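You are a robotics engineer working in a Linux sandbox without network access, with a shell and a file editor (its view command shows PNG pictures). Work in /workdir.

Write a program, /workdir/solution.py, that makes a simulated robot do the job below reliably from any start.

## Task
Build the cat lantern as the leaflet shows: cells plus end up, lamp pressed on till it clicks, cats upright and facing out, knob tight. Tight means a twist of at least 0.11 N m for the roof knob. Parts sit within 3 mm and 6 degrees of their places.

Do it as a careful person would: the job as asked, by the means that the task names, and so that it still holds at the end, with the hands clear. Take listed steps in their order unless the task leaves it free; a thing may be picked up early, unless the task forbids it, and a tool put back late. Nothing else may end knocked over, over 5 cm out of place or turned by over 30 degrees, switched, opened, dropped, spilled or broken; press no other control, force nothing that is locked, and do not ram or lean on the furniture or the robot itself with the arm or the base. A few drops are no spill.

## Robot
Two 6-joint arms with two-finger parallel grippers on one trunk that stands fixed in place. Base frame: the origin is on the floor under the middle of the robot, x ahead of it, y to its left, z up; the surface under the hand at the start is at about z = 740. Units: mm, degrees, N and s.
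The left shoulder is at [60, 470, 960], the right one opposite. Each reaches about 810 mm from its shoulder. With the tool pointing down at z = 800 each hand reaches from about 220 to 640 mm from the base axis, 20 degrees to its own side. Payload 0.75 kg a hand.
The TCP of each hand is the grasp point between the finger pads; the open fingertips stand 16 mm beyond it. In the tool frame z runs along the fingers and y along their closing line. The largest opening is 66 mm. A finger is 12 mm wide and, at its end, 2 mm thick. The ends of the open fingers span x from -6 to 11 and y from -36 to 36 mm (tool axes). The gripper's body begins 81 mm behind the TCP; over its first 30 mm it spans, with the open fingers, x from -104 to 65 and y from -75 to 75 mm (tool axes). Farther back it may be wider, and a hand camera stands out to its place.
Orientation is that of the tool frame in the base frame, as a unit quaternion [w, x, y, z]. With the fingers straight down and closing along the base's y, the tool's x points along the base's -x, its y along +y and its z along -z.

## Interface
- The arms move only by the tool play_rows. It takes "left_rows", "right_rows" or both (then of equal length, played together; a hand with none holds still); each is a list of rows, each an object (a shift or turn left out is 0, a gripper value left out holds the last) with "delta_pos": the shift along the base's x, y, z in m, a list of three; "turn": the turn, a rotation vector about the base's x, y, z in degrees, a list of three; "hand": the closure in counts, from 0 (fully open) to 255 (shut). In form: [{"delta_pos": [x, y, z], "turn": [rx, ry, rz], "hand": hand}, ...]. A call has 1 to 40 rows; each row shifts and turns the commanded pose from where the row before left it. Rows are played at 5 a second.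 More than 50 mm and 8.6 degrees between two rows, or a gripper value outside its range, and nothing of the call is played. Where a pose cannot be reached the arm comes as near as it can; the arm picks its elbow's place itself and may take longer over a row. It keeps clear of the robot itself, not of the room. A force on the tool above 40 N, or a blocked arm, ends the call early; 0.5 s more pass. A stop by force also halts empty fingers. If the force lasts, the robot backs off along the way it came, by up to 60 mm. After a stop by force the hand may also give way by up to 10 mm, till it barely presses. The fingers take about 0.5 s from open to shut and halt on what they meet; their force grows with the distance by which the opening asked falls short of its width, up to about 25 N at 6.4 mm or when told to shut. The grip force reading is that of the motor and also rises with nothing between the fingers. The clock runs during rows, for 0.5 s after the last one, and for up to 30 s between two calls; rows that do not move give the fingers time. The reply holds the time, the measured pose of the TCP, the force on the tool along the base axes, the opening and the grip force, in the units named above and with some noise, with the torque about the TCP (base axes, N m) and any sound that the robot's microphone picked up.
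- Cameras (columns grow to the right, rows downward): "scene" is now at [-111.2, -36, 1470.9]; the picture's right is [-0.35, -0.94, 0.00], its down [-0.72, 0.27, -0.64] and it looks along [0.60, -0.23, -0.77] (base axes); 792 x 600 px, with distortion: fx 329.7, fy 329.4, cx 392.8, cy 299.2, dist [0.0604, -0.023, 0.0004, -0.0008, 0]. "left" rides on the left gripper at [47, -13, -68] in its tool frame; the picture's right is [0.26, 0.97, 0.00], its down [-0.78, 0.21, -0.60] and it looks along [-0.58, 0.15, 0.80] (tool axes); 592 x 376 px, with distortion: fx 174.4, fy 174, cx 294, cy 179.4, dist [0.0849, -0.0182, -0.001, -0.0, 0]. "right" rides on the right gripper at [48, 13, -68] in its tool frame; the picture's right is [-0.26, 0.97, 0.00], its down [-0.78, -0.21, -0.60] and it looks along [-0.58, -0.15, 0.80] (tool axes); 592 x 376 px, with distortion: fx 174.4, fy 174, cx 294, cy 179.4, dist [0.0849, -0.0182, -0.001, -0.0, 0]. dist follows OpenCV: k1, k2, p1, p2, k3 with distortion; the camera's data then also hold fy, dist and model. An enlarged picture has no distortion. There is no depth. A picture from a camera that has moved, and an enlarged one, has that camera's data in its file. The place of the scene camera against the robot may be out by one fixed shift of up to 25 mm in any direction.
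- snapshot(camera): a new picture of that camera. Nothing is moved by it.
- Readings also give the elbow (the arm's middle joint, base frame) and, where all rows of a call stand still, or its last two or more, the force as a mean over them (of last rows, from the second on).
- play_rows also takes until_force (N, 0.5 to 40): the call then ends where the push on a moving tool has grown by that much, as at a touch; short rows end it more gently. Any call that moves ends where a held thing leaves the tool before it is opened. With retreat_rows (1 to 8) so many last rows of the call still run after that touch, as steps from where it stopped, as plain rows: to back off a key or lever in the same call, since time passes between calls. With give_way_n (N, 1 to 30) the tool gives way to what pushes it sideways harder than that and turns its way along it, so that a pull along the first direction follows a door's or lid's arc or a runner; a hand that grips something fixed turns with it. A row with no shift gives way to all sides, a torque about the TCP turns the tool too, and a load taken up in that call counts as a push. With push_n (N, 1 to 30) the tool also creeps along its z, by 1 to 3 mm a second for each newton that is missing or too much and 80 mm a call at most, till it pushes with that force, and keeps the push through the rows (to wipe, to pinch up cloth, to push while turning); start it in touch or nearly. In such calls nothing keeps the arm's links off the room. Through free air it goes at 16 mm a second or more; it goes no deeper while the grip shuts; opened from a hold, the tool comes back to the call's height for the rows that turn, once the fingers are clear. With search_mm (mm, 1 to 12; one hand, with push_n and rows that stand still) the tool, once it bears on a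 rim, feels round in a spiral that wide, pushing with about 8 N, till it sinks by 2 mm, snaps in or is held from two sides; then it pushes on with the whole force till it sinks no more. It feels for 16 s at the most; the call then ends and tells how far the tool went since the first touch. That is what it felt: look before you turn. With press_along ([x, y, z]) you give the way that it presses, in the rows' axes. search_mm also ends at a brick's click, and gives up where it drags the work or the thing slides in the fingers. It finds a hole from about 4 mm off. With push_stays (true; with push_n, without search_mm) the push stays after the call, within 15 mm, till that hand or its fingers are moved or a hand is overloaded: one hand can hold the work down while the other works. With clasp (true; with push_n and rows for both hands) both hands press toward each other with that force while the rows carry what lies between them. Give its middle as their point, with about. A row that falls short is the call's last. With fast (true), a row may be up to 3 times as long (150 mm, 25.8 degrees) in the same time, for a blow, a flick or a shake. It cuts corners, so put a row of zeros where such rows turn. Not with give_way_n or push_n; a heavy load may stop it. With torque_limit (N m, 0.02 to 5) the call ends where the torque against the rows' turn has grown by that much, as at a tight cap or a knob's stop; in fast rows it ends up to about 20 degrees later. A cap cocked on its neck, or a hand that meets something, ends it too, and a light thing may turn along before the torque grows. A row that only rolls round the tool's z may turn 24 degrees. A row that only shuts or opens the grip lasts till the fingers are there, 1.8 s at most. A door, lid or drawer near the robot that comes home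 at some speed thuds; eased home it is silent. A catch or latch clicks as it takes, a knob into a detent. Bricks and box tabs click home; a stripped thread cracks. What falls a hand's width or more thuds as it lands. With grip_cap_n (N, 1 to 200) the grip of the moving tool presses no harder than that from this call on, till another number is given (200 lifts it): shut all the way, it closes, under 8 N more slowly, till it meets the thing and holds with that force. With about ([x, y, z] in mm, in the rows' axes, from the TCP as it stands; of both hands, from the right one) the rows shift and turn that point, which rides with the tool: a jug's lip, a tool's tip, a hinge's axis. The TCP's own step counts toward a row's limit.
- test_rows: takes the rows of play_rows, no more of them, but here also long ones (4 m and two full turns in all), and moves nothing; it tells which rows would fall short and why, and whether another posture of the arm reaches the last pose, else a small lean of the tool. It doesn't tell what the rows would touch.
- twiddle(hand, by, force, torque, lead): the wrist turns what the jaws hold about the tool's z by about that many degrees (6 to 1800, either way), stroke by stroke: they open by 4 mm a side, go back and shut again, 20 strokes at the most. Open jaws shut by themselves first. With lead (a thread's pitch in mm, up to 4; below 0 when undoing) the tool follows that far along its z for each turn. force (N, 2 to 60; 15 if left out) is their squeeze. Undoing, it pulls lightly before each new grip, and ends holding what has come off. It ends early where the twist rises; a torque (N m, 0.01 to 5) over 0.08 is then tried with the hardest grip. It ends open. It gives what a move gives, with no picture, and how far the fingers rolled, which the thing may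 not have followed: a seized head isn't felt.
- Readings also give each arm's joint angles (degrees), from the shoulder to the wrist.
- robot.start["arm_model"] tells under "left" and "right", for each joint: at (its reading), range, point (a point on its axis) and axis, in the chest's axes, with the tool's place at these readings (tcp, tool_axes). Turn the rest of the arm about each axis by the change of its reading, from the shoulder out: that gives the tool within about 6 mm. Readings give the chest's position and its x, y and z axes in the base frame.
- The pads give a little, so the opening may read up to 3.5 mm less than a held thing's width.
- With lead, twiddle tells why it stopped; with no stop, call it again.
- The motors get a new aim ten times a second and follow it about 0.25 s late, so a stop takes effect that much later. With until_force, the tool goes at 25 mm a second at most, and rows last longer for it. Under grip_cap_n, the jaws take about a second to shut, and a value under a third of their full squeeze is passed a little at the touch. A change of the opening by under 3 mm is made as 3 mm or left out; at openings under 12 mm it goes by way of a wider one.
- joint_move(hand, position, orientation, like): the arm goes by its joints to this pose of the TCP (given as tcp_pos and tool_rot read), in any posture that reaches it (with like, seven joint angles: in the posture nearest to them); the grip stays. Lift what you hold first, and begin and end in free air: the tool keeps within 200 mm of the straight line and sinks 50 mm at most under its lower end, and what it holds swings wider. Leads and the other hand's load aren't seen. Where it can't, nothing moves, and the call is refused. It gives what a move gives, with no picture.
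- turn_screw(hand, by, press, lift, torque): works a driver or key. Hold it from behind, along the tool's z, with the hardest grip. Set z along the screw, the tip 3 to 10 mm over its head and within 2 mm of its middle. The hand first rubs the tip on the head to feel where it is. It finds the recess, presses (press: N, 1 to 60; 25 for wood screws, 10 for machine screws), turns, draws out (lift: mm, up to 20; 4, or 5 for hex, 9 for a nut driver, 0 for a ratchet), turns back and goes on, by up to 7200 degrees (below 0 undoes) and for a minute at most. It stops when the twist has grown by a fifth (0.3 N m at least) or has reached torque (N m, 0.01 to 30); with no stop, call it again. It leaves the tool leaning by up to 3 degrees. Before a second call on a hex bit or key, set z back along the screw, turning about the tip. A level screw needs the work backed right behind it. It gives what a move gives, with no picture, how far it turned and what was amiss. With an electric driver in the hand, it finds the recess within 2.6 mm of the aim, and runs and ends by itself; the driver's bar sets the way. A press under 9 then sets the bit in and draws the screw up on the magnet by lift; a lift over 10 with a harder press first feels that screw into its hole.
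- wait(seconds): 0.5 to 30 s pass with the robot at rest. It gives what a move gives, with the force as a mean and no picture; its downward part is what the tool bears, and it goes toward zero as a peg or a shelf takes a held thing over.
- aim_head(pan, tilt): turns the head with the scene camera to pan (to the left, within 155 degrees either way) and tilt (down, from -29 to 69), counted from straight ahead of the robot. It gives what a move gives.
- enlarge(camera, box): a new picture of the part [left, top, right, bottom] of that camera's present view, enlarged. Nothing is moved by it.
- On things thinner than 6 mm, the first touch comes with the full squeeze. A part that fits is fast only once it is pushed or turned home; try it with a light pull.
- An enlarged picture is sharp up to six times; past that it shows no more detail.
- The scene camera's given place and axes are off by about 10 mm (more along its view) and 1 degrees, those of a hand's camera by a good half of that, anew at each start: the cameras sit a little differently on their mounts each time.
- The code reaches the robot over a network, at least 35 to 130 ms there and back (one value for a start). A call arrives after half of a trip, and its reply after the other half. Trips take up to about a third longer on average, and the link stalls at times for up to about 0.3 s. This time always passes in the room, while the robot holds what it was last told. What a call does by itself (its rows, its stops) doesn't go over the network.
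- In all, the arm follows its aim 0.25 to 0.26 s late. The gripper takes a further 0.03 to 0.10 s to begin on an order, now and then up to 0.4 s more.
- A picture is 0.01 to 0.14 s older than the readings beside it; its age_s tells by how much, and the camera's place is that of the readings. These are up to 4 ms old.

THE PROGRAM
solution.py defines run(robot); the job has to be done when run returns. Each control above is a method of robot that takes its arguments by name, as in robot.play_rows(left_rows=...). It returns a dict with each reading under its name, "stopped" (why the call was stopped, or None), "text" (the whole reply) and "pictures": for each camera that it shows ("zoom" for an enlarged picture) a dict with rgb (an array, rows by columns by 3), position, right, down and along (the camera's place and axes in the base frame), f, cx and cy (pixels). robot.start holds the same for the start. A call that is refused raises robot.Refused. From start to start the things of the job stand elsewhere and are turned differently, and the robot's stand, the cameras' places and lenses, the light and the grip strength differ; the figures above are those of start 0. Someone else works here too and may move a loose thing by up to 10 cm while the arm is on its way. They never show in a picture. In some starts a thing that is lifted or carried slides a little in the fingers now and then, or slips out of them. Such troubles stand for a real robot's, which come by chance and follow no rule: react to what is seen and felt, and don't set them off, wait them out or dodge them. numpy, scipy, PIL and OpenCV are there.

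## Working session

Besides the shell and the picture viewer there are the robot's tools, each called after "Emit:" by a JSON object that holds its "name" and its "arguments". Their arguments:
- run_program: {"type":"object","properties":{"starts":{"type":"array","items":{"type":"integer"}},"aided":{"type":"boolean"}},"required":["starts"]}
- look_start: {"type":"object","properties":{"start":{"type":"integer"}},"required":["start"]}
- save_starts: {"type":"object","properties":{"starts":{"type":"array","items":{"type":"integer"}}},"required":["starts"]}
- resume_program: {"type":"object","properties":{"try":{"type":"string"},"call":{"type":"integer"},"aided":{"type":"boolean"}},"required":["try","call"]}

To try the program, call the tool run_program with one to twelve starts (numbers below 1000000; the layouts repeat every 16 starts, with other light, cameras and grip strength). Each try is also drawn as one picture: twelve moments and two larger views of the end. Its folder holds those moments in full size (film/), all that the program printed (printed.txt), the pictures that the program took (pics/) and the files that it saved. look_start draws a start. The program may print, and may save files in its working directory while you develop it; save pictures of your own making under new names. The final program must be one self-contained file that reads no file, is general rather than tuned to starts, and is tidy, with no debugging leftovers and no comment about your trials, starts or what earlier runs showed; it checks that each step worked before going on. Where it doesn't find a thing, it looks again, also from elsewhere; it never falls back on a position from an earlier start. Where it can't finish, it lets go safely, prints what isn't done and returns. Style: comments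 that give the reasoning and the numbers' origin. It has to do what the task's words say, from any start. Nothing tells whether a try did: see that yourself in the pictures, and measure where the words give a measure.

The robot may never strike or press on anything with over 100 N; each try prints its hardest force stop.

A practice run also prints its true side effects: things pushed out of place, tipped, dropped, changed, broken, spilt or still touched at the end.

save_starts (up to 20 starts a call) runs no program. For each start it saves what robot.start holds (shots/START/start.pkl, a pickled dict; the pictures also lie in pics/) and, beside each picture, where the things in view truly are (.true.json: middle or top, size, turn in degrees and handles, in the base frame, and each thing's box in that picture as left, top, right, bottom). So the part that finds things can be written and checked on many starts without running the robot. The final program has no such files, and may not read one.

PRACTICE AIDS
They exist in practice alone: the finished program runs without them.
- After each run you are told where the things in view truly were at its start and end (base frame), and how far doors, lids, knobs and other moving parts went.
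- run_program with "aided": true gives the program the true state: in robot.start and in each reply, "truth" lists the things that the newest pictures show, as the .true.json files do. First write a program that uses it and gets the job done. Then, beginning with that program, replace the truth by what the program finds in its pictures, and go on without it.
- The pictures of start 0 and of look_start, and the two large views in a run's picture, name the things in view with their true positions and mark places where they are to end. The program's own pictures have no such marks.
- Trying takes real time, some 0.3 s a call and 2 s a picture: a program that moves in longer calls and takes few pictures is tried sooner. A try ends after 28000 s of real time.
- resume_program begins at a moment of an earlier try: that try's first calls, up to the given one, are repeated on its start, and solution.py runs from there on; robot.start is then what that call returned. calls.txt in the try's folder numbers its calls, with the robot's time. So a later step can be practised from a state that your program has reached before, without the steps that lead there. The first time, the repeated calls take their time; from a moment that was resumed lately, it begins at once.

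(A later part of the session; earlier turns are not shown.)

Emit:
{"name": "run_program", "arguments": {"starts": [64,65,66,67,68,71,72,74], "aided": true}}

```text
start 64: the program ran to its end; ended at 322 s after 144 calls; force stops 0; side effects: none; picture: runs/021_start64/film.png
truly, at the start (base frame, mm): alkaline cell middle [262.0, 258.0, 779.0], turned -111.0 degrees; alkaline cell middle [338.0, 227.0, 779.0], turned -43.0 degrees; alkaline cell middle [411.0, 197.0, 779.0], turned 79.0 degrees; lamp diffuser middle [298.0, -52.0, 763.0], turned -141.0 degrees; corner post middle [382.0, 92.0, 801.0], turned -90.0 degrees; corner post middle [382.0, 42.0, 801.0], turned -90.0 degrees; corner post middle [437.0, 92.0, 801.0], turned -90.0 degrees; corner post middle [437.0, 42.0, 801.0], turned -90.0 degrees; corner post middle [492.0, 92.0, 801.0], turned -90.0 degrees; corner post middle [492.0, 42.0, 801.0], turned -90.0 degrees; cat panel middle [383.0, 245.0, 789.0], turned -90.0 degrees; cat panel middle [383.0, 165.0, 789.0], turned -90.0 degrees; cat panel middle [438.0, 245.0, 789.0], turned -90.0 degrees; cat panel middle [438.0, 165.0, 789.0], turned -90.0 degrees; cat panel middle [493.0, 245.0, 789.0], turned -90.0 degrees; cat panel middle [493.0, 165.0, 789.0], turned -90.0 degrees
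truly, at the end (base frame, mm): alkaline cell middle [262.0, 258.0, 779.0], turned -111.0 degrees; alkaline cell middle [338.0, 227.0, 779.0], turned -43.0 degrees; alkaline cell middle [411.0, 197.0, 779.0], turned 79.0 degrees; lamp diffuser middle [298.0, -52.0, 763.0], turned -141.0 degrees; corner post middle [203.0, -45.0, 748.0], turned -34.0 degrees; corner post middle [382.0, 42.0, 801.0], turned -91.0 degrees; corner post middle [437.0, 92.0, 801.0], turned -90.0 degrees; corner post middle [437.0, 42.0, 801.0], turned -90.0 degrees; corner post middle [492.0, 92.0, 801.0], turned -69.0 degrees; corner post middle [492.0, 42.0, 801.0], turned -90.0 degrees; cat panel middle [385.0, 245.0, 789.0], turned -90.0 degrees; cat panel middle [380.0, 165.0, 789.0], turned -90.0 degrees; cat panel middle [438.0, 245.0, 789.0], turned -90.0 degrees; cat panel middle [343.0, 16.0, 755.0], turned -73.0 degrees; cat panel middle [493.0, 245.0, 789.0], turned -90.0 degrees; cat panel middle [493.0, 165.0, 789.0], turned -90.0 degrees
The lantern is built.
 322.2 #144 END real 467 cpu 58

start 65: the program ran to its end; ended at 326 s after 148 calls; force stops 0; side effects: none; picture: runs/021_start65/film.png
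truly, at the start (base frame, mm): alkaline cell middle [358.0, 266.0, 747.0], turned 180.0 degrees; alkaline cell middle [434.0, 150.0, 779.0], turned 111.0 degrees; alkaline cell middle [458.0, 84.0, 779.0], turned 178.0 degrees; lamp diffuser middle [449.0, 289.0, 749.0], turned -128.0 degrees; corner post middle [482.0, 42.0, 801.0], turned -90.0 degrees; corner post middle [482.0, -8.0, 801.0], turned -90.0 degrees; corner post middle [537.0, 42.0, 801.0], turned -90.0 degrees; corner post middle [537.0, -8.0, 801.0], turned -90.0 degrees; corner post middle [592.0, 42.0, 801.0], turned -90.0 degrees; corner post middle [592.0, -8.0, 801.0], turned -90.0 degrees; cat panel middle [483.0, 195.0, 789.0], turned -90.0 degrees; cat panel middle [483.0, 115.0, 789.0], turned -90.0 degrees; cat panel middle [538.0, 195.0, 789.0], turned -90.0 degrees; cat panel middle [538.0, 115.0, 789.0], turned -90.0 degrees; cat panel middle [593.0, 195.0, 789.0], turned -90.0 degrees; cat panel middle [593.0, 115.0, 789.0], turned -90.0 degrees
truly, at the end (base frame, mm): alkaline cell middle [358.0, 266.0, 747.0], turned 180.0 degrees; alkaline cell middle [434.0, 150.0, 779.0], turned 111.0 degrees; alkaline cell middle [458.0, 84.0, 779.0], turned 178.0 degrees; lamp diffuser middle [449.0, 289.0, 749.0], turned -128.0 degrees; corner post middle [482.0, 42.0, 801.0], turned -90.0 degrees; corner post middle [482.0, -8.0, 801.0], turned -90.0 degrees; corner post middle [537.0, 42.0, 801.0], turned -90.0 degrees; corner post middle [537.0, -8.0, 801.0], turned -90.0 degrees; corner post middle [592.0, 42.0, 801.0], turned -90.0 degrees; corner post middle [498.0, -105.0, 807.0], turned -91.0 degrees; cat panel middle [484.0, 195.0, 789.0], turned -90.0 degrees; cat panel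 middle [424.0, 1.0, 755.0], turned -80.0 degrees; cat panel middle [538.0, 195.0, 789.0], turned -90.0 degrees; cat panel middle [538.0, 115.0, 789.0], turned -90.0 degrees; cat panel middle [594.0, 195.0, 789.0], turned -90.0 degrees; cat panel middle [593.0, 115.0, 789.0], turned -90.0 degrees
The lantern is built.
 326.0 #148 END real 477 cpu 60

start 66: the program ran to its end; ended at 283 s after 132 calls; force stops 0; side effects: none; picture: runs/021_start66/film.png
truly, at the start (base frame, mm): alkaline cell middle [396.0, 316.0, 747.0], turned 1.0 degrees; alkaline cell middle [441.0, 223.0, 779.0], turned 26.0 degrees; alkaline cell middle [430.0, 144.0, 779.0], turned -179.0 degrees; lamp diffuser middle [434.0, 64.0, 763.0], turned 21.0 degrees; corner post middle [482.0, 92.0, 801.0], turned -90.0 degrees; corner post middle [482.0, 42.0, 801.0], turned -90.0 degrees; corner post middle [537.0, 92.0, 801.0], turned -90.0 degrees; corner post middle [537.0, 42.0, 801.0], turned -90.0 degrees; corner post middle [592.0, 92.0, 801.0], turned -90.0 degrees; corner post middle [592.0, 42.0, 801.0], turned -90.0 degrees; cat panel middle [483.0, 245.0, 789.0], turned -90.0 degrees; cat panel middle [483.0, 165.0, 789.0], turned -90.0 degrees; cat panel middle [538.0, 245.0, 789.0], turned -90.0 degrees; cat panel middle [538.0, 165.0, 789.0], turned -90.0 degrees; cat panel middle [593.0, 245.0, 789.0], turned -90.0 degrees; cat panel middle [593.0, 165.0, 789.0], turned -90.0 degrees
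truly, at the end (base frame, mm): alkaline cell middle [396.0, 316.0, 747.0], turned 1.0 degrees; alkaline cell middle [441.0, 223.0, 779.0], turned 26.0 degrees; alkaline cell middle [430.0, 144.0, 779.0], turned -179.0 degrees; lamp diffuser middle [434.0, 64.0, 763.0], turned 21.0 degrees; corner post middle [482.0, 92.0, 801.0], turned -90.0 degrees; corner post middle [482.0, 42.0, 801.0], turned -90.0 degrees; corner post middle [537.0, 92.0, 801.0], turned -90.0 degrees; corner post middle [420.0, -116.0, 799.0], turned -90.0 degrees; corner post middle [592.0, 92.0, 801.0], turned -90.0 degrees; corner post middle [592.0, 41.0, 801.0], turned -96.0 degrees; cat panel middle [485.0, 245.0, 789.0], turned -90.0 degrees; cat panel middle [483.0, 165.0, 789.0], turned -90.0 degrees; cat panel middle [538.0, 245.0, 789.0], turned -90.0 degrees; cat panel middle [540.0, 165.0, 789.0], turned -90.0 degrees; cat panel middle [517.0, 130.0, 781.0], turned -73.0 degrees; cat panel middle [595.0, 165.0, 789.0], turned -90.0 degrees
Stopped: no clear way for the right arm.  Not done: cell, cell, cell, lamp, diffuser, post, post, post, post, post, post, panel, panel, panel, panel, panel, panel, top frame, roof, knob, tightening the knob
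 283.4 #132 END real 420 cpu 58

start 67: the program ran to its end; ended at 322 s after 145 calls; force stops 0; side effects: none; picture: runs/021_start67/film.png
truly, at the start (base frame, mm): alkaline cell middle [278.0, 332.0, 747.0], turned -92.0 degrees; alkaline cell middle [335.0, 314.0, 779.0], turned 32.0 degrees; alkaline cell middle [403.0, 240.0, 779.0], turned -88.0 degrees; lamp diffuser middle [246.0, -121.0, 753.0], turned 85.0 degrees; corner post middle [432.0, 142.0, 801.0], turned -90.0 degrees; corner post middle [432.0, 92.0, 801.0], turned -90.0 degrees; corner post middle [487.0, 142.0, 801.0], turned -90.0 degrees; corner post middle [487.0, 92.0, 801.0], turned -90.0 degrees; corner post middle [542.0, 142.0, 801.0], turned -90.0 degrees; corner post middle [542.0, 92.0, 801.0], turned -90.0 degrees; cat panel middle [433.0, 295.0, 789.0], turned -90.0 degrees; cat panel middle [433.0, 215.0, 789.0], turned -90.0 degrees; cat panel middle [488.0, 295.0, 789.0], turned -90.0 degrees; cat panel middle [488.0, 215.0, 789.0], turned -90.0 degrees; cat panel middle [543.0, 295.0, 789.0], turned -90.0 degrees; cat panel middle [543.0, 215.0, 789.0], turned -90.0 degrees
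truly, at the end (base frame, mm): alkaline cell middle [278.0, 332.0, 747.0], turned -92.0 degrees; alkaline cell middle [335.0, 314.0, 779.0], turned 32.0 degrees; alkaline cell middle [403.0, 240.0, 779.0], turned -88.0 degrees; lamp diffuser middle [246.0, -121.0, 753.0], turned 85.0 degrees; corner post middle [432.0, 142.0, 801.0], turned -90.0 degrees; corner post middle [435.0, 93.0, 801.0], turned -90.0 degrees; corner post middle [400.0, 36.0, 773.0], turned -171.0 degrees; corner post middle [487.0, 92.0, 801.0], turned -90.0 degrees; corner post middle [542.0, 142.0, 801.0], turned -90.0 degrees; corner post middle [542.0, 92.0, 801.0], turned -90.0 degrees; cat panel middle [433.0, 295.0, 789.0], turned -90.0 degrees; cat panel middle [433.0, 215.0, 789.0], turned -90.0 degrees; cat panel middle [414.0, 101.0, 776.0], turned -177.0 degrees; cat panel middle [488.0, 215.0, 789.0], turned -90.0 degrees; cat panel middle [542.0, 295.0, 789.0], turned -90.0 degrees; cat panel middle [539.0, 215.0, 789.0], turned -90.0 degrees
The lantern is built.
 321.6 #145 END real 525 cpu 88

start 68: the program ran to its end; ended at 313 s after 140 calls; force stops 0; side effects: none; picture: runs/021_start68/film.png
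truly, at the start (base frame, mm): alkaline cell middle [430.0, 225.0, 779.0], turned -180.0 degrees; alkaline cell middle [378.0, 110.0, 779.0], turned 32.0 degrees; lamp diffuser middle [389.0, 190.0, 763.0], turned -104.0 degrees; corner post middle [482.0, 92.0, 801.0], turned -90.0 degrees; corner post middle [482.0, 42.0, 801.0], turned -90.0 degrees; corner post middle [537.0, 92.0, 801.0], turned -90.0 degrees; corner post middle [537.0, 42.0, 801.0], turned -90.0 degrees; corner post middle [592.0, 92.0, 801.0], turned -90.0 degrees; corner post middle [592.0, 42.0, 801.0], turned -90.0 degrees; cat panel middle [483.0, 245.0, 789.0], turned -90.0 degrees; cat panel middle [483.0, 165.0, 789.0], turned -90.0 degrees; cat panel middle [538.0, 245.0, 789.0], turned -90.0 degrees; cat panel middle [538.0, 165.0, 789.0], turned -90.0 degrees; cat panel middle [593.0, 245.0, 789.0], turned -90.0 degrees; cat panel middle [593.0, 165.0, 789.0], turned -90.0 degrees; top frame middle [556.0, -250.0, 767.0], turned -90.0 degrees
truly, at the end (base frame, mm): alkaline cell middle [430.0, 225.0, 779.0], turned -180.0 degrees; alkaline cell middle [378.0, 110.0, 779.0], turned 32.0 degrees; lamp diffuser middle [389.0, 190.0, 763.0], turned -104.0 degrees; corner post middle [482.0, 92.0, 801.0], turned -90.0 degrees; corner post middle [482.0, 42.0, 801.0], turned -91.0 degrees; corner post middle [537.0, 92.0, 801.0], turned -90.0 degrees; corner post middle [537.0, 42.0, 801.0], turned -72.0 degrees; corner post middle [501.0, -54.0, 807.0], turned -90.0 degrees; corner post middle [592.0, 42.0, 801.0], turned -90.0 degrees; cat panel middle [485.0, 245.0, 789.0], turned -90.0 degrees; cat panel middle [483.0, 165.0, 789.0], turned -90.0 degrees; cat panel middle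 [449.0, 27.0, 755.0], turned -154.0 degrees; cat panel middle [538.0, 165.0, 789.0], turned -90.0 degrees; cat panel middle [590.0, 165.0, 789.0], turned -90.0 degrees; top frame middle [556.0, -250.0, 767.0], turned -90.0 degrees; lantern roof middle [445.0, -414.0, 782.0], turned -17.0 degrees
Stopped: no clear way for the right arm.  Not done: cell, cell, cell, lamp, diffuser, post, post, post, post, post, post, panel, panel, panel, panel, panel, panel, top frame, roof, knob, tightening the knob
 312.9 #140 END real 523 cpu 95

start 71: the program ran to its end; ended at 320 s after 143 calls; force stops 0; side effects: none; picture: runs/021_start71/film.png
truly, at the start (base frame, mm): alkaline cell middle [325.0, 148.0, 765.0], turned 14.0 degrees; alkaline cell middle [398.0, 53.0, 779.0], turned 69.0 degrees; alkaline cell middle [279.0, -60.0, 747.0], turned 87.0 degrees; lamp diffuser middle [348.0, -216.0, 763.0], turned 142.0 degrees; corner post middle [432.0, -58.0, 801.0], turned -90.0 degrees; corner post middle [432.0, -108.0, 801.0], turned -90.0 degrees; corner post middle [487.0, -58.0, 801.0], turned -90.0 degrees; corner post middle [487.0, -108.0, 801.0], turned -90.0 degrees; corner post middle [542.0, -58.0, 801.0], turned -90.0 degrees; corner post middle [542.0, -108.0, 801.0], turned -90.0 degrees; cat panel middle [433.0, 95.0, 789.0], turned -90.0 degrees; cat panel middle [433.0, 15.0, 789.0], turned -90.0 degrees; cat panel middle [488.0, 95.0, 789.0], turned -90.0 degrees; cat panel middle [488.0, 15.0, 789.0], turned -90.0 degrees; cat panel middle [543.0, 95.0, 789.0], turned -90.0 degrees; cat panel middle [543.0, 15.0, 789.0], turned -90.0 degrees
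truly, at the end (base frame, mm): alkaline cell middle [325.0, 148.0, 765.0], turned 14.0 degrees; alkaline cell middle [398.0, 53.0, 779.0], turned 69.0 degrees; alkaline cell middle [279.0, -60.0, 747.0], turned 87.0 degrees; lamp diffuser middle [348.0, -216.0, 763.0], turned 142.0 degrees; corner post middle [432.0, -58.0, 801.0], turned -91.0 degrees; corner post middle [432.0, -108.0, 801.0], turned -90.0 degrees; corner post middle [487.0, -58.0, 801.0], turned -90.0 degrees; corner post middle [487.0, -108.0, 801.0], turned -90.0 degrees; corner post middle [486.0, -162.0, 773.0], turned 124.0 degrees; corner post middle [542.0, -108.0, 801.0], turned -90.0 degrees; cat panel middle [433.0, 95.0, 789.0], turned -90.0 degrees; cat panel middle [386.0, -69.0, 755.0], turned -81.0 degrees; cat panel middle [489.0, 96.0, 789.0], turned -90.0 degrees; cat panel middle [489.0, 31.0, 795.0], turned -88.0 degrees; cat panel middle [545.0, 78.0, 795.0], turned -93.0 degrees; cat panel middle [544.0, 14.0, 789.0], turned -90.0 degrees
The lantern is built.
 320.3 #143 END real 468 cpu 58

start 72: the program ran to its end; ended at 327 s after 153 calls; force stops 0; side effects: none; picture: runs/021_start72/film.png
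truly, at the start (base frame, mm): alkaline cell middle [399.0, 318.0, 747.0], turned 3.0 degrees; alkaline cell middle [373.0, 234.0, 779.0], turned -49.0 degrees; alkaline cell middle [279.0, -63.0, 747.0], turned -91.0 degrees; lamp diffuser middle [348.0, -275.0, 763.0], turned -78.0 degrees; corner post middle [432.0, 92.0, 801.0], turned -90.0 degrees; corner post middle [432.0, 42.0, 801.0], turned -90.0 degrees; corner post middle [487.0, 92.0, 801.0], turned -90.0 degrees; corner post middle [487.0, 42.0, 801.0], turned -90.0 degrees; corner post middle [542.0, 92.0, 801.0], turned -90.0 degrees; corner post middle [542.0, 42.0, 801.0], turned -90.0 degrees; cat panel middle [433.0, 245.0, 789.0], turned -90.0 degrees; cat panel middle [433.0, 165.0, 789.0], turned -90.0 degrees; cat panel middle [488.0, 245.0, 789.0], turned -90.0 degrees; cat panel middle [488.0, 165.0, 789.0], turned -90.0 degrees; cat panel middle [543.0, 245.0, 789.0], turned -90.0 degrees; cat panel middle [543.0, 165.0, 789.0], turned -90.0 degrees
truly, at the end (base frame, mm): alkaline cell middle [399.0, 318.0, 747.0], turned 3.0 degrees; alkaline cell middle [373.0, 234.0, 779.0], turned -49.0 degrees; alkaline cell middle [279.0, -63.0, 747.0], turned -91.0 degrees; lamp diffuser middle [348.0, -275.0, 763.0], turned -78.0 degrees; corner post middle [432.0, 92.0, 801.0], turned -90.0 degrees; corner post middle [432.0, 42.0, 801.0], turned -90.0 degrees; corner post middle [487.0, 91.0, 801.0], turned -94.0 degrees; corner post middle [487.0, 42.0, 801.0], turned -90.0 degrees; corner post middle [473.0, -8.0, 799.0], turned -90.0 degrees; corner post middle [499.0, 61.0, 766.0], turned -116.0 degrees; cat panel middle [430.0, 244.0, 789.0], turned -90.0 degrees; cat panel middle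 [435.0, 165.0, 789.0], turned -90.0 degrees; cat panel middle [397.0, 151.0, 764.0], turned -90.0 degrees; cat panel middle [488.0, 165.0, 790.0], turned -90.0 degrees; cat panel middle [543.0, 245.0, 789.0], turned -90.0 degrees; cat panel middle [543.0, 165.0, 789.0], turned -90.0 degrees
The lantern is built.
 326.8 #153 END real 529 cpu 90

start 74: the program ran to its end; ended at 336 s after 147 calls; force stops 0; side effects: none; picture: runs/021_start74/film.png
truly, at the start (base frame, mm): alkaline cell middle [349.0, 317.0, 779.0], turned -146.0 degrees; alkaline cell middle [284.0, 209.0, 779.0], turned -177.0 degrees; alkaline cell middle [287.0, 61.0, 779.0], turned 7.0 degrees; lamp diffuser middle [265.0, -49.0, 763.0], turned -47.0 degrees; corner post middle [382.0, 142.0, 801.0], turned -90.0 degrees; corner post middle [382.0, 92.0, 801.0], turned -90.0 degrees; corner post middle [437.0, 142.0, 801.0], turned -90.0 degrees; corner post middle [437.0, 92.0, 801.0], turned -90.0 degrees; corner post middle [492.0, 142.0, 801.0], turned -90.0 degrees; corner post middle [492.0, 92.0, 801.0], turned -90.0 degrees; cat panel middle [383.0, 295.0, 789.0], turned -90.0 degrees; cat panel middle [383.0, 215.0, 789.0], turned -90.0 degrees; cat panel middle [438.0, 295.0, 789.0], turned -90.0 degrees; cat panel middle [438.0, 215.0, 789.0], turned -90.0 degrees; cat panel middle [493.0, 295.0, 789.0], turned -90.0 degrees; cat panel middle [493.0, 215.0, 789.0], turned -90.0 degrees
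truly, at the end (base frame, mm): alkaline cell middle [349.0, 317.0, 779.0], turned -146.0 degrees; alkaline cell middle [284.0, 209.0, 779.0], turned -177.0 degrees; alkaline cell middle [287.0, 61.0, 779.0], turned 7.0 degrees; corner post middle [382.0, 142.0, 801.0], turned -92.0 degrees; corner post middle [382.0, 92.0, 801.0], turned -90.0 degrees; corner post middle [318.0, -30.0, 775.0], turned -77.0 degrees; corner post middle [431.0, 48.0, 774.0], turned -91.0 degrees; corner post middle [492.0, 142.0, 801.0], turned -90.0 degrees; corner post middle [492.0, 92.0, 801.0], turned -90.0 degrees; cat panel middle [385.0, 295.0, 789.0], turned -90.0 degrees; cat panel middle [383.0, 215.0, 789.0], turned -90.0 degrees; cat panel middle [332.0, 159.0, 755.0], turned -123.0 degrees; cat panel middle [437.0, 215.0, 789.0], turned -90.0 degrees; cat panel middle [493.0, 295.0, 789.0], turned -90.0 degrees; cat panel middle [493.0, 215.0, 789.0], turned -90.0 degrees; top frame middle [456.0, -200.0, 767.0], turned -90.0 degrees
The lantern is built.
 335.5 #147 END real 531 cpu 88
```

```bash
cd /workdir && ls && wc -l src/* && ls runs | tail -30
```

```text
build.py
dev
endsheet.py
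keep
lg.sh
mont.py
old
ov.py
pics
rep.py
runs
shots
show_truth.py
solution.py
src
start0
   160 src/10_geometry.py
    66 src/20_shapes.py
    25 src/25_gripper.py
   276 src/30_vision.py
    64 src/35_plan_view.py
    63 src/40_arm.py
   223 src/45_hand.py
    63 src/50_room.py
    81 src/52_parts.py
   200 src/55_finding.py
   379 src/60_bench.py
   252 src/65_planning.py
   432 src/70_building.py
  2284 total
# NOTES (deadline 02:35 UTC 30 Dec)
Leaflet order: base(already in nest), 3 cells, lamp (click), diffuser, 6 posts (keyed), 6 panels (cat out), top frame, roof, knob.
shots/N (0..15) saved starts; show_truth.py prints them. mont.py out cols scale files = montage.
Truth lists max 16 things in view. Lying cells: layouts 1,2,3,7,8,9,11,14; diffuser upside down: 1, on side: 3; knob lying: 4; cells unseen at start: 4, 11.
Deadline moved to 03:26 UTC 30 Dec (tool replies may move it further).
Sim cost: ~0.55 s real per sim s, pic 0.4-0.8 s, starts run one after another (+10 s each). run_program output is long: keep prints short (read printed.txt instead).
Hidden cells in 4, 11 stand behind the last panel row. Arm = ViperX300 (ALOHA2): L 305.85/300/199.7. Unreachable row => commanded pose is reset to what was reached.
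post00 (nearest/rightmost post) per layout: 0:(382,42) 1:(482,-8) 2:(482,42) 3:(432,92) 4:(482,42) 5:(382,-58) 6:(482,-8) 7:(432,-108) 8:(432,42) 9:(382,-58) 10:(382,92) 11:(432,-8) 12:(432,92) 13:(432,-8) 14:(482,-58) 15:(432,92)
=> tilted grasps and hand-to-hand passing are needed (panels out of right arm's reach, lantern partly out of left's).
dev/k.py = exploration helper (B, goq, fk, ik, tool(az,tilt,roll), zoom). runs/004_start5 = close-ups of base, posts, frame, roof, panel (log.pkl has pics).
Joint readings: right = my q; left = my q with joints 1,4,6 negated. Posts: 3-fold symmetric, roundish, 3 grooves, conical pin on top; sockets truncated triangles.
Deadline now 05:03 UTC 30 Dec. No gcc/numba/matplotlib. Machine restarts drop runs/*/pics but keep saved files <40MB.
Plan: src/*.py concatenated by build.py into solution.py. World frame = lantern base centre on board top. Model-based edge fitting (meshes), online arm calibration.
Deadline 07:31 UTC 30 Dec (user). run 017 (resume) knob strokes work
run 018 (32..46 subset): 32,39,40,42 BUILT; 36 knob blocked; 7 of 12 'simulator could not run' (died in search step; memory?). 5 parallel = 87 min. used starts 32-37,39,40,42,43,45,46
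Knob/roof shapes refitted (dev/collect.py RUN CALL -> keep/m_RUN.pkl; dev/k2.py bundle); thread captures knob from ~2 mm off and drags the roof. Memory cut (int16 views/rooms). Feedback 'ahead' in take/lower. Harness aborts at 8400 s real.
run 019 (49-54,57,59-63; 12 parallel = 90 min, memory ok): 10 built; 51 post lost, 52 third cell (behind panels) not found; 49 one force stop 40 N. used starts also 49-54,57,59-63
after 019: graded travel margins+retiming, measure with guesses, second looks, knob: wring in own grip at mid-stroke, elbow>55 when leaning (shoulder friction lifts the roof). run 020 = starts 64-68,71,72,74-77,79
run 020: all 12 built, no stops; roof ends -4..-5 deg vs board (lantern -2..-3). 
020 review: 64 false post spin (whole-outline rating is useless for spin; ENDS-only agreement over 10 yaws is right in 240/240, dev/sp.py); 75 panel blocked 17x with level hand. Slides in hand do occur (roof 9 mm).
77 (#875): knob slipped out ~20 mm into its lift (recovered). PLAN: find_spin, roam offsets in lower, roof back-turn, then fault-injection (dev/x4.py) for dropped posts/panels, cat reading, flat panel grip.
019_start51
019_start52
019_start53
019_start54
019_start57
019_start59
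019_start60
019_start61
019_start62
019_start63
020_start64
020_start65
020_start66
020_start67
020_start68
020_start71
020_start72
020_start74
020_start75
020_start76
020_start77
020_start79
021_start64
021_start65
021_start66
021_start67
021_start68
021_start71
021_start72
021_start74
```

```bash
cd /workdir && cat dev/x4.py && for s in 66 68; do echo "== $s"; ls runs/021_start$s | head -30; tail -40 runs/021_start$s/out.txt | cut -c1-260; done
```

```text
def build(self):
    b=self.bench; self.survey(); rnd=np.random.default_rng(int(abs(b.robot.start['left_tcp_pos'][0]*1000+b.eye.T[0,3]*1000)))
    gone=[]
    for kind,mode in ((PANELS,'lift'),(POSTS,'lift'),(PANELS,'lift'),(PANELS,'carry'),(POSTS,'carry')):
        try:
            parts=[p for p in b.parts if p.kind is kind]; rnd.shuffle(parts)
            for part in parts:
                room=b.room([part]); top=kind.grips[:,2,3]>55
                c=np.array([pick_efforts(a,room,part)+np.where(top,0,9)[:,None] for a in b.arms]); cost,(a,g,t)=best_of(c)
                if cost<6: break
            arm,grip,width=b.arms[a],kind.turns[t]@kind.grips[g],kind.widths[g]
            self.come_near(arm,part.T@grip,width); part.cov=doubt_at(part,(2,2,.7),(1.5,1.5,3)); was=part.T
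            held=self.take(arm,part,grip,width); rise=headroom(kind,part.T,b.room([part]))
            part.parent,part.T,part.width=arm.tool,held,width
            arm.slide(shifted(arm.tool.T,Z*(rnd.uniform(13,26) if mode=='lift' else rise)),7)
            if mode=='carry':
                b.travel(arm,arm.joints(shifted(arm.tool.T,np.array([rnd.uniform(-120,-60),rnd.uniform(-170,-80),rnd.uniform(40,80)]))))
            dbg('DROP',kind.name,mode,part.place()[:3,3])
            arm.grip(width+5); part.attach(None); b.parts.remove(part); gone.append((kind.name,was,part.T)); arm.read(b.robot.wait(seconds=1))
            arm.slide(shifted(arm.tool.T,Z*30)); b.rest(arm)
        except Trouble as e:
            dbg('TROUBLE',e)
            if part in b.parts: b.parts.remove(part); gone.append((kind.name,part.T,part.T))
    tiles=[note_light(v,b.board,b.known()) for v in b.overview()]
    above=b.views_from_above([(x, y) for x, ys in ((-150, (-70, 140, 350)), (90, (-70, 140, 300, 420))) for y in ys])
    def sl(v): return dict(png=cv2.imencode('.png',v.raw)[1],f=v.f,cx=v.centre[0],cy=v.centre[1],cam=v.camera.place(),light=v.light,covers=[c.T for c in v.covers])
    pickle.dump(dict(tiles=[sl(v) for v in tiles],above=[sl(v) for v in above],gone=gone,parts=[(p.kind.name,p.T) for p in b.parts],leaflet=(b.leaflet.T,b.leaflet.shape is LEAFLET),deck=b.deck.T),open('drop.pkl','wb'))
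Builder.build=build
_vi=View.__init__
def vi(s,p,c): _vi(s,p,c); s.raw=np.array(p['rgb'],np.uint8)
View.__init__=vi
== 66
calls.txt
film
film.png
log.pkl
o0006_1.jpg
o0008_2.jpg
o0010_3.jpg
o0012_4.jpg
o0014_5.jpg
o0017_6.jpg
o0019_7.jpg
o0021_8.jpg
o0023_9.jpg
o0025_10.jpg
o0056_11.jpg
o0056_12.jpg
o0070_13.jpg
o0070_14.jpg
o0083_15.jpg
o0083_16.jpg
o0098_17.jpg
o0098_18.jpg
o0113_19.jpg
o0113_20.jpg
out.txt
pics
printed.txt
solution.py
 181.6 #68   tool left 0.73 508 [ 0.39 -0.11 -0.36 -0.01 -0.19  0.01]
 181.6 #70   measure post [(0.56, 9), (0.72, 476)] [0.69 0.64] [ 0.16  0.25  0.83  0.64 -0.23 -0.33]
 187.2 #72   reached [0. 0. 0.] [ 1.05 -0.9   0.03  0.14 -0.04  0.05] [ 5.3 -4.2 -1.3]
 188.2 #73 gripped post 15.40 [ 0.65 -0.8  -0.13  0.14 -0.09  0.06] [ 4.3 -4.   0.1]
 190.4 #74 DROP post lift [102.17 119.3   27.19]
 194.7 #77 travel left 1 [  5.7  -29.96 116.7   -1.    83.31   5.73] 
 201.2 #79 travel left 1 [-13.71  53.9   55.64 -46.13  69.68 -85.73] 
 206.3 #81   tool left 0.70 575 [-1.11 -1.23  0.17 -0.21  0.07 -0.19]
 206.3 #83   measure panel [(0.91, 115), (0.99, 226)] [0.92] [-0.15 -0.11  0.44 -0.15  0.3   0.05]
 211.2 #85   reached [0. 0. 0.] [ 0.33  0.35 -1.77  0.2   0.04  0.05] [-7.9  2.1  0.5]
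 212.6 #86   reached [-0.16 -0.17  0.89] [-1.23  0.35  1.47  0.    0.02 -0.07] [ 3.2 -0.9 -1.4]
 214.0 #87   reached [ 0.45 -0.35  0.15] [-0.93  0.21  1.33  0.06  0.1  -0.08] [ 6.  -2.4 -2.2]
 214.9 #88 gripped panel 1.90 [-0.98  0.24  0.15 -0.11  0.13 -0.02] [-8.4  2.6 -0.1]
 217.0 #89 DROP panel lift [102.59 245.68  17.17]
 221.5 #92 travel left 1 [  5.7  -29.96 116.7   -1.    83.31   5.73] 
 227.7 #94 travel left 1 [-14.08  49.77  52.25 -20.42  76.59 -98.  ] 
 232.3 #96   tool left 0.77 499 [-0.04  0.18  0.02 -0.05  0.   -0.1 ]
 232.3 #98   measure panel [(0.88, 117), (0.99, 205)] [0.92] [-0.08 -0.07  0.4  -0.14  0.25  0.07]
 236.9 #100   reached [0. 0. 0.] [-0.77  1.28  1.78 -0.2   0.01  0.01] [ 7.7 -1.1 -1.1]
 238.4 #101   reached [ 0.39 -0.64 -0.89] [ 0.09 -0.37  0.98 -0.04  0.03 -0.1 ] [11.8 -4.1 -2.4]
 239.4 #102 gripped panel 1.90 [-0.08 -0.38  1.12  0.05  0.05 -0.13] [20.8 -5.9 -0.9]
 241.4 #103 travel left 3 [ -30.44   37.3    64.87  -19.54   70.48 -113.76] 
 245.1 #104 DROP panel carry [  9.36 209.57  92.04]
 249.6 #107 travel left 1 [  5.7  -29.96 116.7   -1.    83.31   5.73] 
 255.6 #109 travel left 1 [-41.82  40.5   69.66  -0.71  40.67   6.22] 
 260.8 #111   tool left 0.63 755 [ 0.31 -0.31  0.26 -0.11 -0.    0.07]
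 260.8 #113   measure post [(0.71, 119), (0.66, 475)] [0.63 0.59] [ 0.15  0.17  0.8   0.35 -0.2   0.55]
 266.1 #115   reached [0. 0. 0.] [-0.5  -0.1   0.16  0.01 -0.12  0.12] [ 8.2 -7.4 -1.3]
 267.0 #116 gripped post 15.40 [-1.06 -0.01  0.11 -0.   -0.26  0.1 ] [ 7.4 -6.1  0.7]
 269.1 #117 travel left 2 [-61.41  62.54  15.49  10.78  73.3  -15.66] 
 272.9 #118    surprise left 56.96 [ 0.03  0.01  1.48 -0.01 -0.68 -0.17] [1 1 1 1 1 1]
 272.9 #118 DROP post carry [-69.98 -35.25 107.45]
 277.2 #121    surprise left 61.02 [5.14] [0 1 0 0 0 0]
 277.2 #121 travel left 1 [  5.7  -29.96 116.7   -1.    83.31   5.73] 
 278.1 #122 travel left 1 [  5.7  -29.96 116.7   -1.    83.31   5.73] 
 278.9 #124   board 0.80 [-0.3  -0.36 -0.    0.   -0.   -0.02]
 278.9 #130 travel left 1 [  5.7  -29.96 116.7   -1.    83.31   5.73] 
 281.1 #131 GAVE UP no clear way for the right arm
 281.1 #131 travel left 1 [  5.7  -29.96 116.7   -1.    83.31   5.73] 
 283.4 #132 END real 420 cpu 58
== 68
calls.txt
film
film.png
log.pkl
o0006_1.jpg
o0008_2.jpg
o0010_3.jpg
o0012_4.jpg
o0014_5.jpg
o0016_6.jpg
o0019_7.jpg
o0021_8.jpg
o0023_9.jpg
o0025_10.jpg
o0027_11.jpg
o0055_12.jpg
o0058_13.jpg
o0064_14.jpg
o0064_15.jpg
o0077_16.jpg
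o0077_17.jpg
o0090_18.jpg
o0090_19.jpg
o0103_20.jpg
o0103_21.jpg
o0117_22.jpg
o0117_23.jpg
out.txt
pics
printed.txt
 206.7 #77   measure post [(0.55, 176), (0.66, 471)] [0.64 0.58] [ 0.12  0.17  0.63  0.32 -0.18  0.29]
 212.0 #79   reached [0. 0. 0.] [ 0.22 -0.79 -0.63  0.05  0.09 -0.08] [-3.3  3.5 -1.8]
 213.0 #80 gripped post 15.60 [-0.11 -1.2  -0.81  0.17  0.05 -0.04] [-6.1  4.4 -0.6]
 215.2 #81 DROP post lift [ 47.62 119.9   25.96]
 220.1 #84 travel left 1 [  5.7  -29.96 116.7   -1.    83.31   5.73] 
 226.1 #86 travel left 1 [-28.26  33.78  78.13   0.47  71.14  61.59] 
 230.7 #88   tool left 0.73 501 [-0.26 -0.16  0.12  0.24 -0.01 -0.11]
 230.7 #90   measure panel [(0.95, 121), (0.9, 272)] [0.88] [ 0.06 -0.08  0.35 -0.13  0.19 -0.08]
 235.4 #92   reached [0. 0. 0.] [ 0.66  0.12  0.69  0.1   0.21 -0.13] [ 4.  -2.9 -1. ]
 236.4 #93 gripped panel 1.80 [ 0.27  0.13  0.67  0.12  0.09 -0.23] [ 4.9 -2.1  1. ]
 238.4 #94 DROP panel lift [ -7.99 323.93  16.74]
 243.0 #97 travel left 1 [  5.7  -29.96 116.7   -1.    83.31   5.73] 
 248.5 #99 travel left 1 [-25.59  43.98  59.44   0.77  79.51  64.12] 
 253.1 #101   tool left 0.66 452 [-0.24  0.06 -0.03  0.05  0.01  0.01]
 253.1 #103   measure panel [(0.91, 120), (0.83, 270)] [0.79 0.74] [ 0.1   0.02  0.34 -0.03  0.23 -0.03]
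 257.7 #105   reached [0. 0. 0.] [ 0.37 -0.48 -0.32  0.1   0.15 -0.24] [ 0.8 -1.  -2.2]
 258.7 #106 gripped panel 1.80 [-0.03 -0.57 -0.43  0.12  0.04 -0.26] [ 1.2 -0.7  0.3]
 260.7 #107 travel left 3 [-44.14  48.69  45.71  -0.1   88.3   45.36] 
 264.9 #108 DROP panel carry [-37.61 164.15  66.67]
 270.1 #111 travel left 1 [  5.7  -29.96 116.7   -1.    83.31   5.73] 
 276.0 #113 travel left 1 [-37.12  42.98  64.9    6.86  43.2  -10.58] 
 281.0 #115   tool left 0.61 696 [-0.01  0.32 -0.59 -0.12 -0.31  0.12]
 281.0 #117   measure post [(0.59, 123), (0.73, 489)] [0.71 0.64] [ 0.25  0.39  0.35  0.25 -0.07 -0.42]
 286.1 #119   reached [0. 0. 0.] [-0.27 -0.97  0.32 -0.06 -0.17 -0.2 ] [ 1.3 -0.1 -2.4]
 287.0 #120 gripped post 15.40 [-0.11 -0.87  0.23 -0.08 -0.11 -0.16] [ 0.4 -1.6 -0.2]
 289.0 #121 travel left 2 [-53.62  62.27  22.38  13.65  68.65 -25.79] 
 292.7 #122    surprise left 51.50 [-0.    0.16  1.17 -0.12 -0.66  0.06] [1 1 1 1 1 1]
 292.7 #122 DROP post carry [11.89 24.73 73.16]
 297.4 #125    surprise left 57.35 [-9.55 -0.22  5.14  1.05] [0 0 1 1 1 1]
 297.4 #125 travel left 1 [  5.7  -29.96 116.7   -1.    83.31   5.73] 
 298.4 #126 travel left 1 [  5.7  -29.96 116.7   -1.    83.31   5.73] 
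 299.2 #128   board 0.76 [-0.23 -0.3   0.    0.   -0.    0.02]
 299.2 #134 travel left 1 [  5.7  -29.96 116.7   -1.    83.31   5.73] 
 301.1 #135 travel right 1 [38.99 22.8  90.28 14.85 71.17 38.77] 
 305.3 #137   tool right 0.79 521 [ 0.72 -0.26 -0.16 -0.02  0.27  0.07]
 305.3 #137 travel left 1 [  5.7  -29.96 116.7   -1.    83.31   5.73] 
 306.4 #138 GAVE UP no clear way for the right arm
 306.4 #138 travel right 1 [ -5.7  -29.96 116.7    1.    83.31  -5.73] 
 312.0 #139 travel left 1 [  5.7  -29.96 116.7   -1.    83.31   5.73] 
 312.9 #140 END real 523 cpu 95
```

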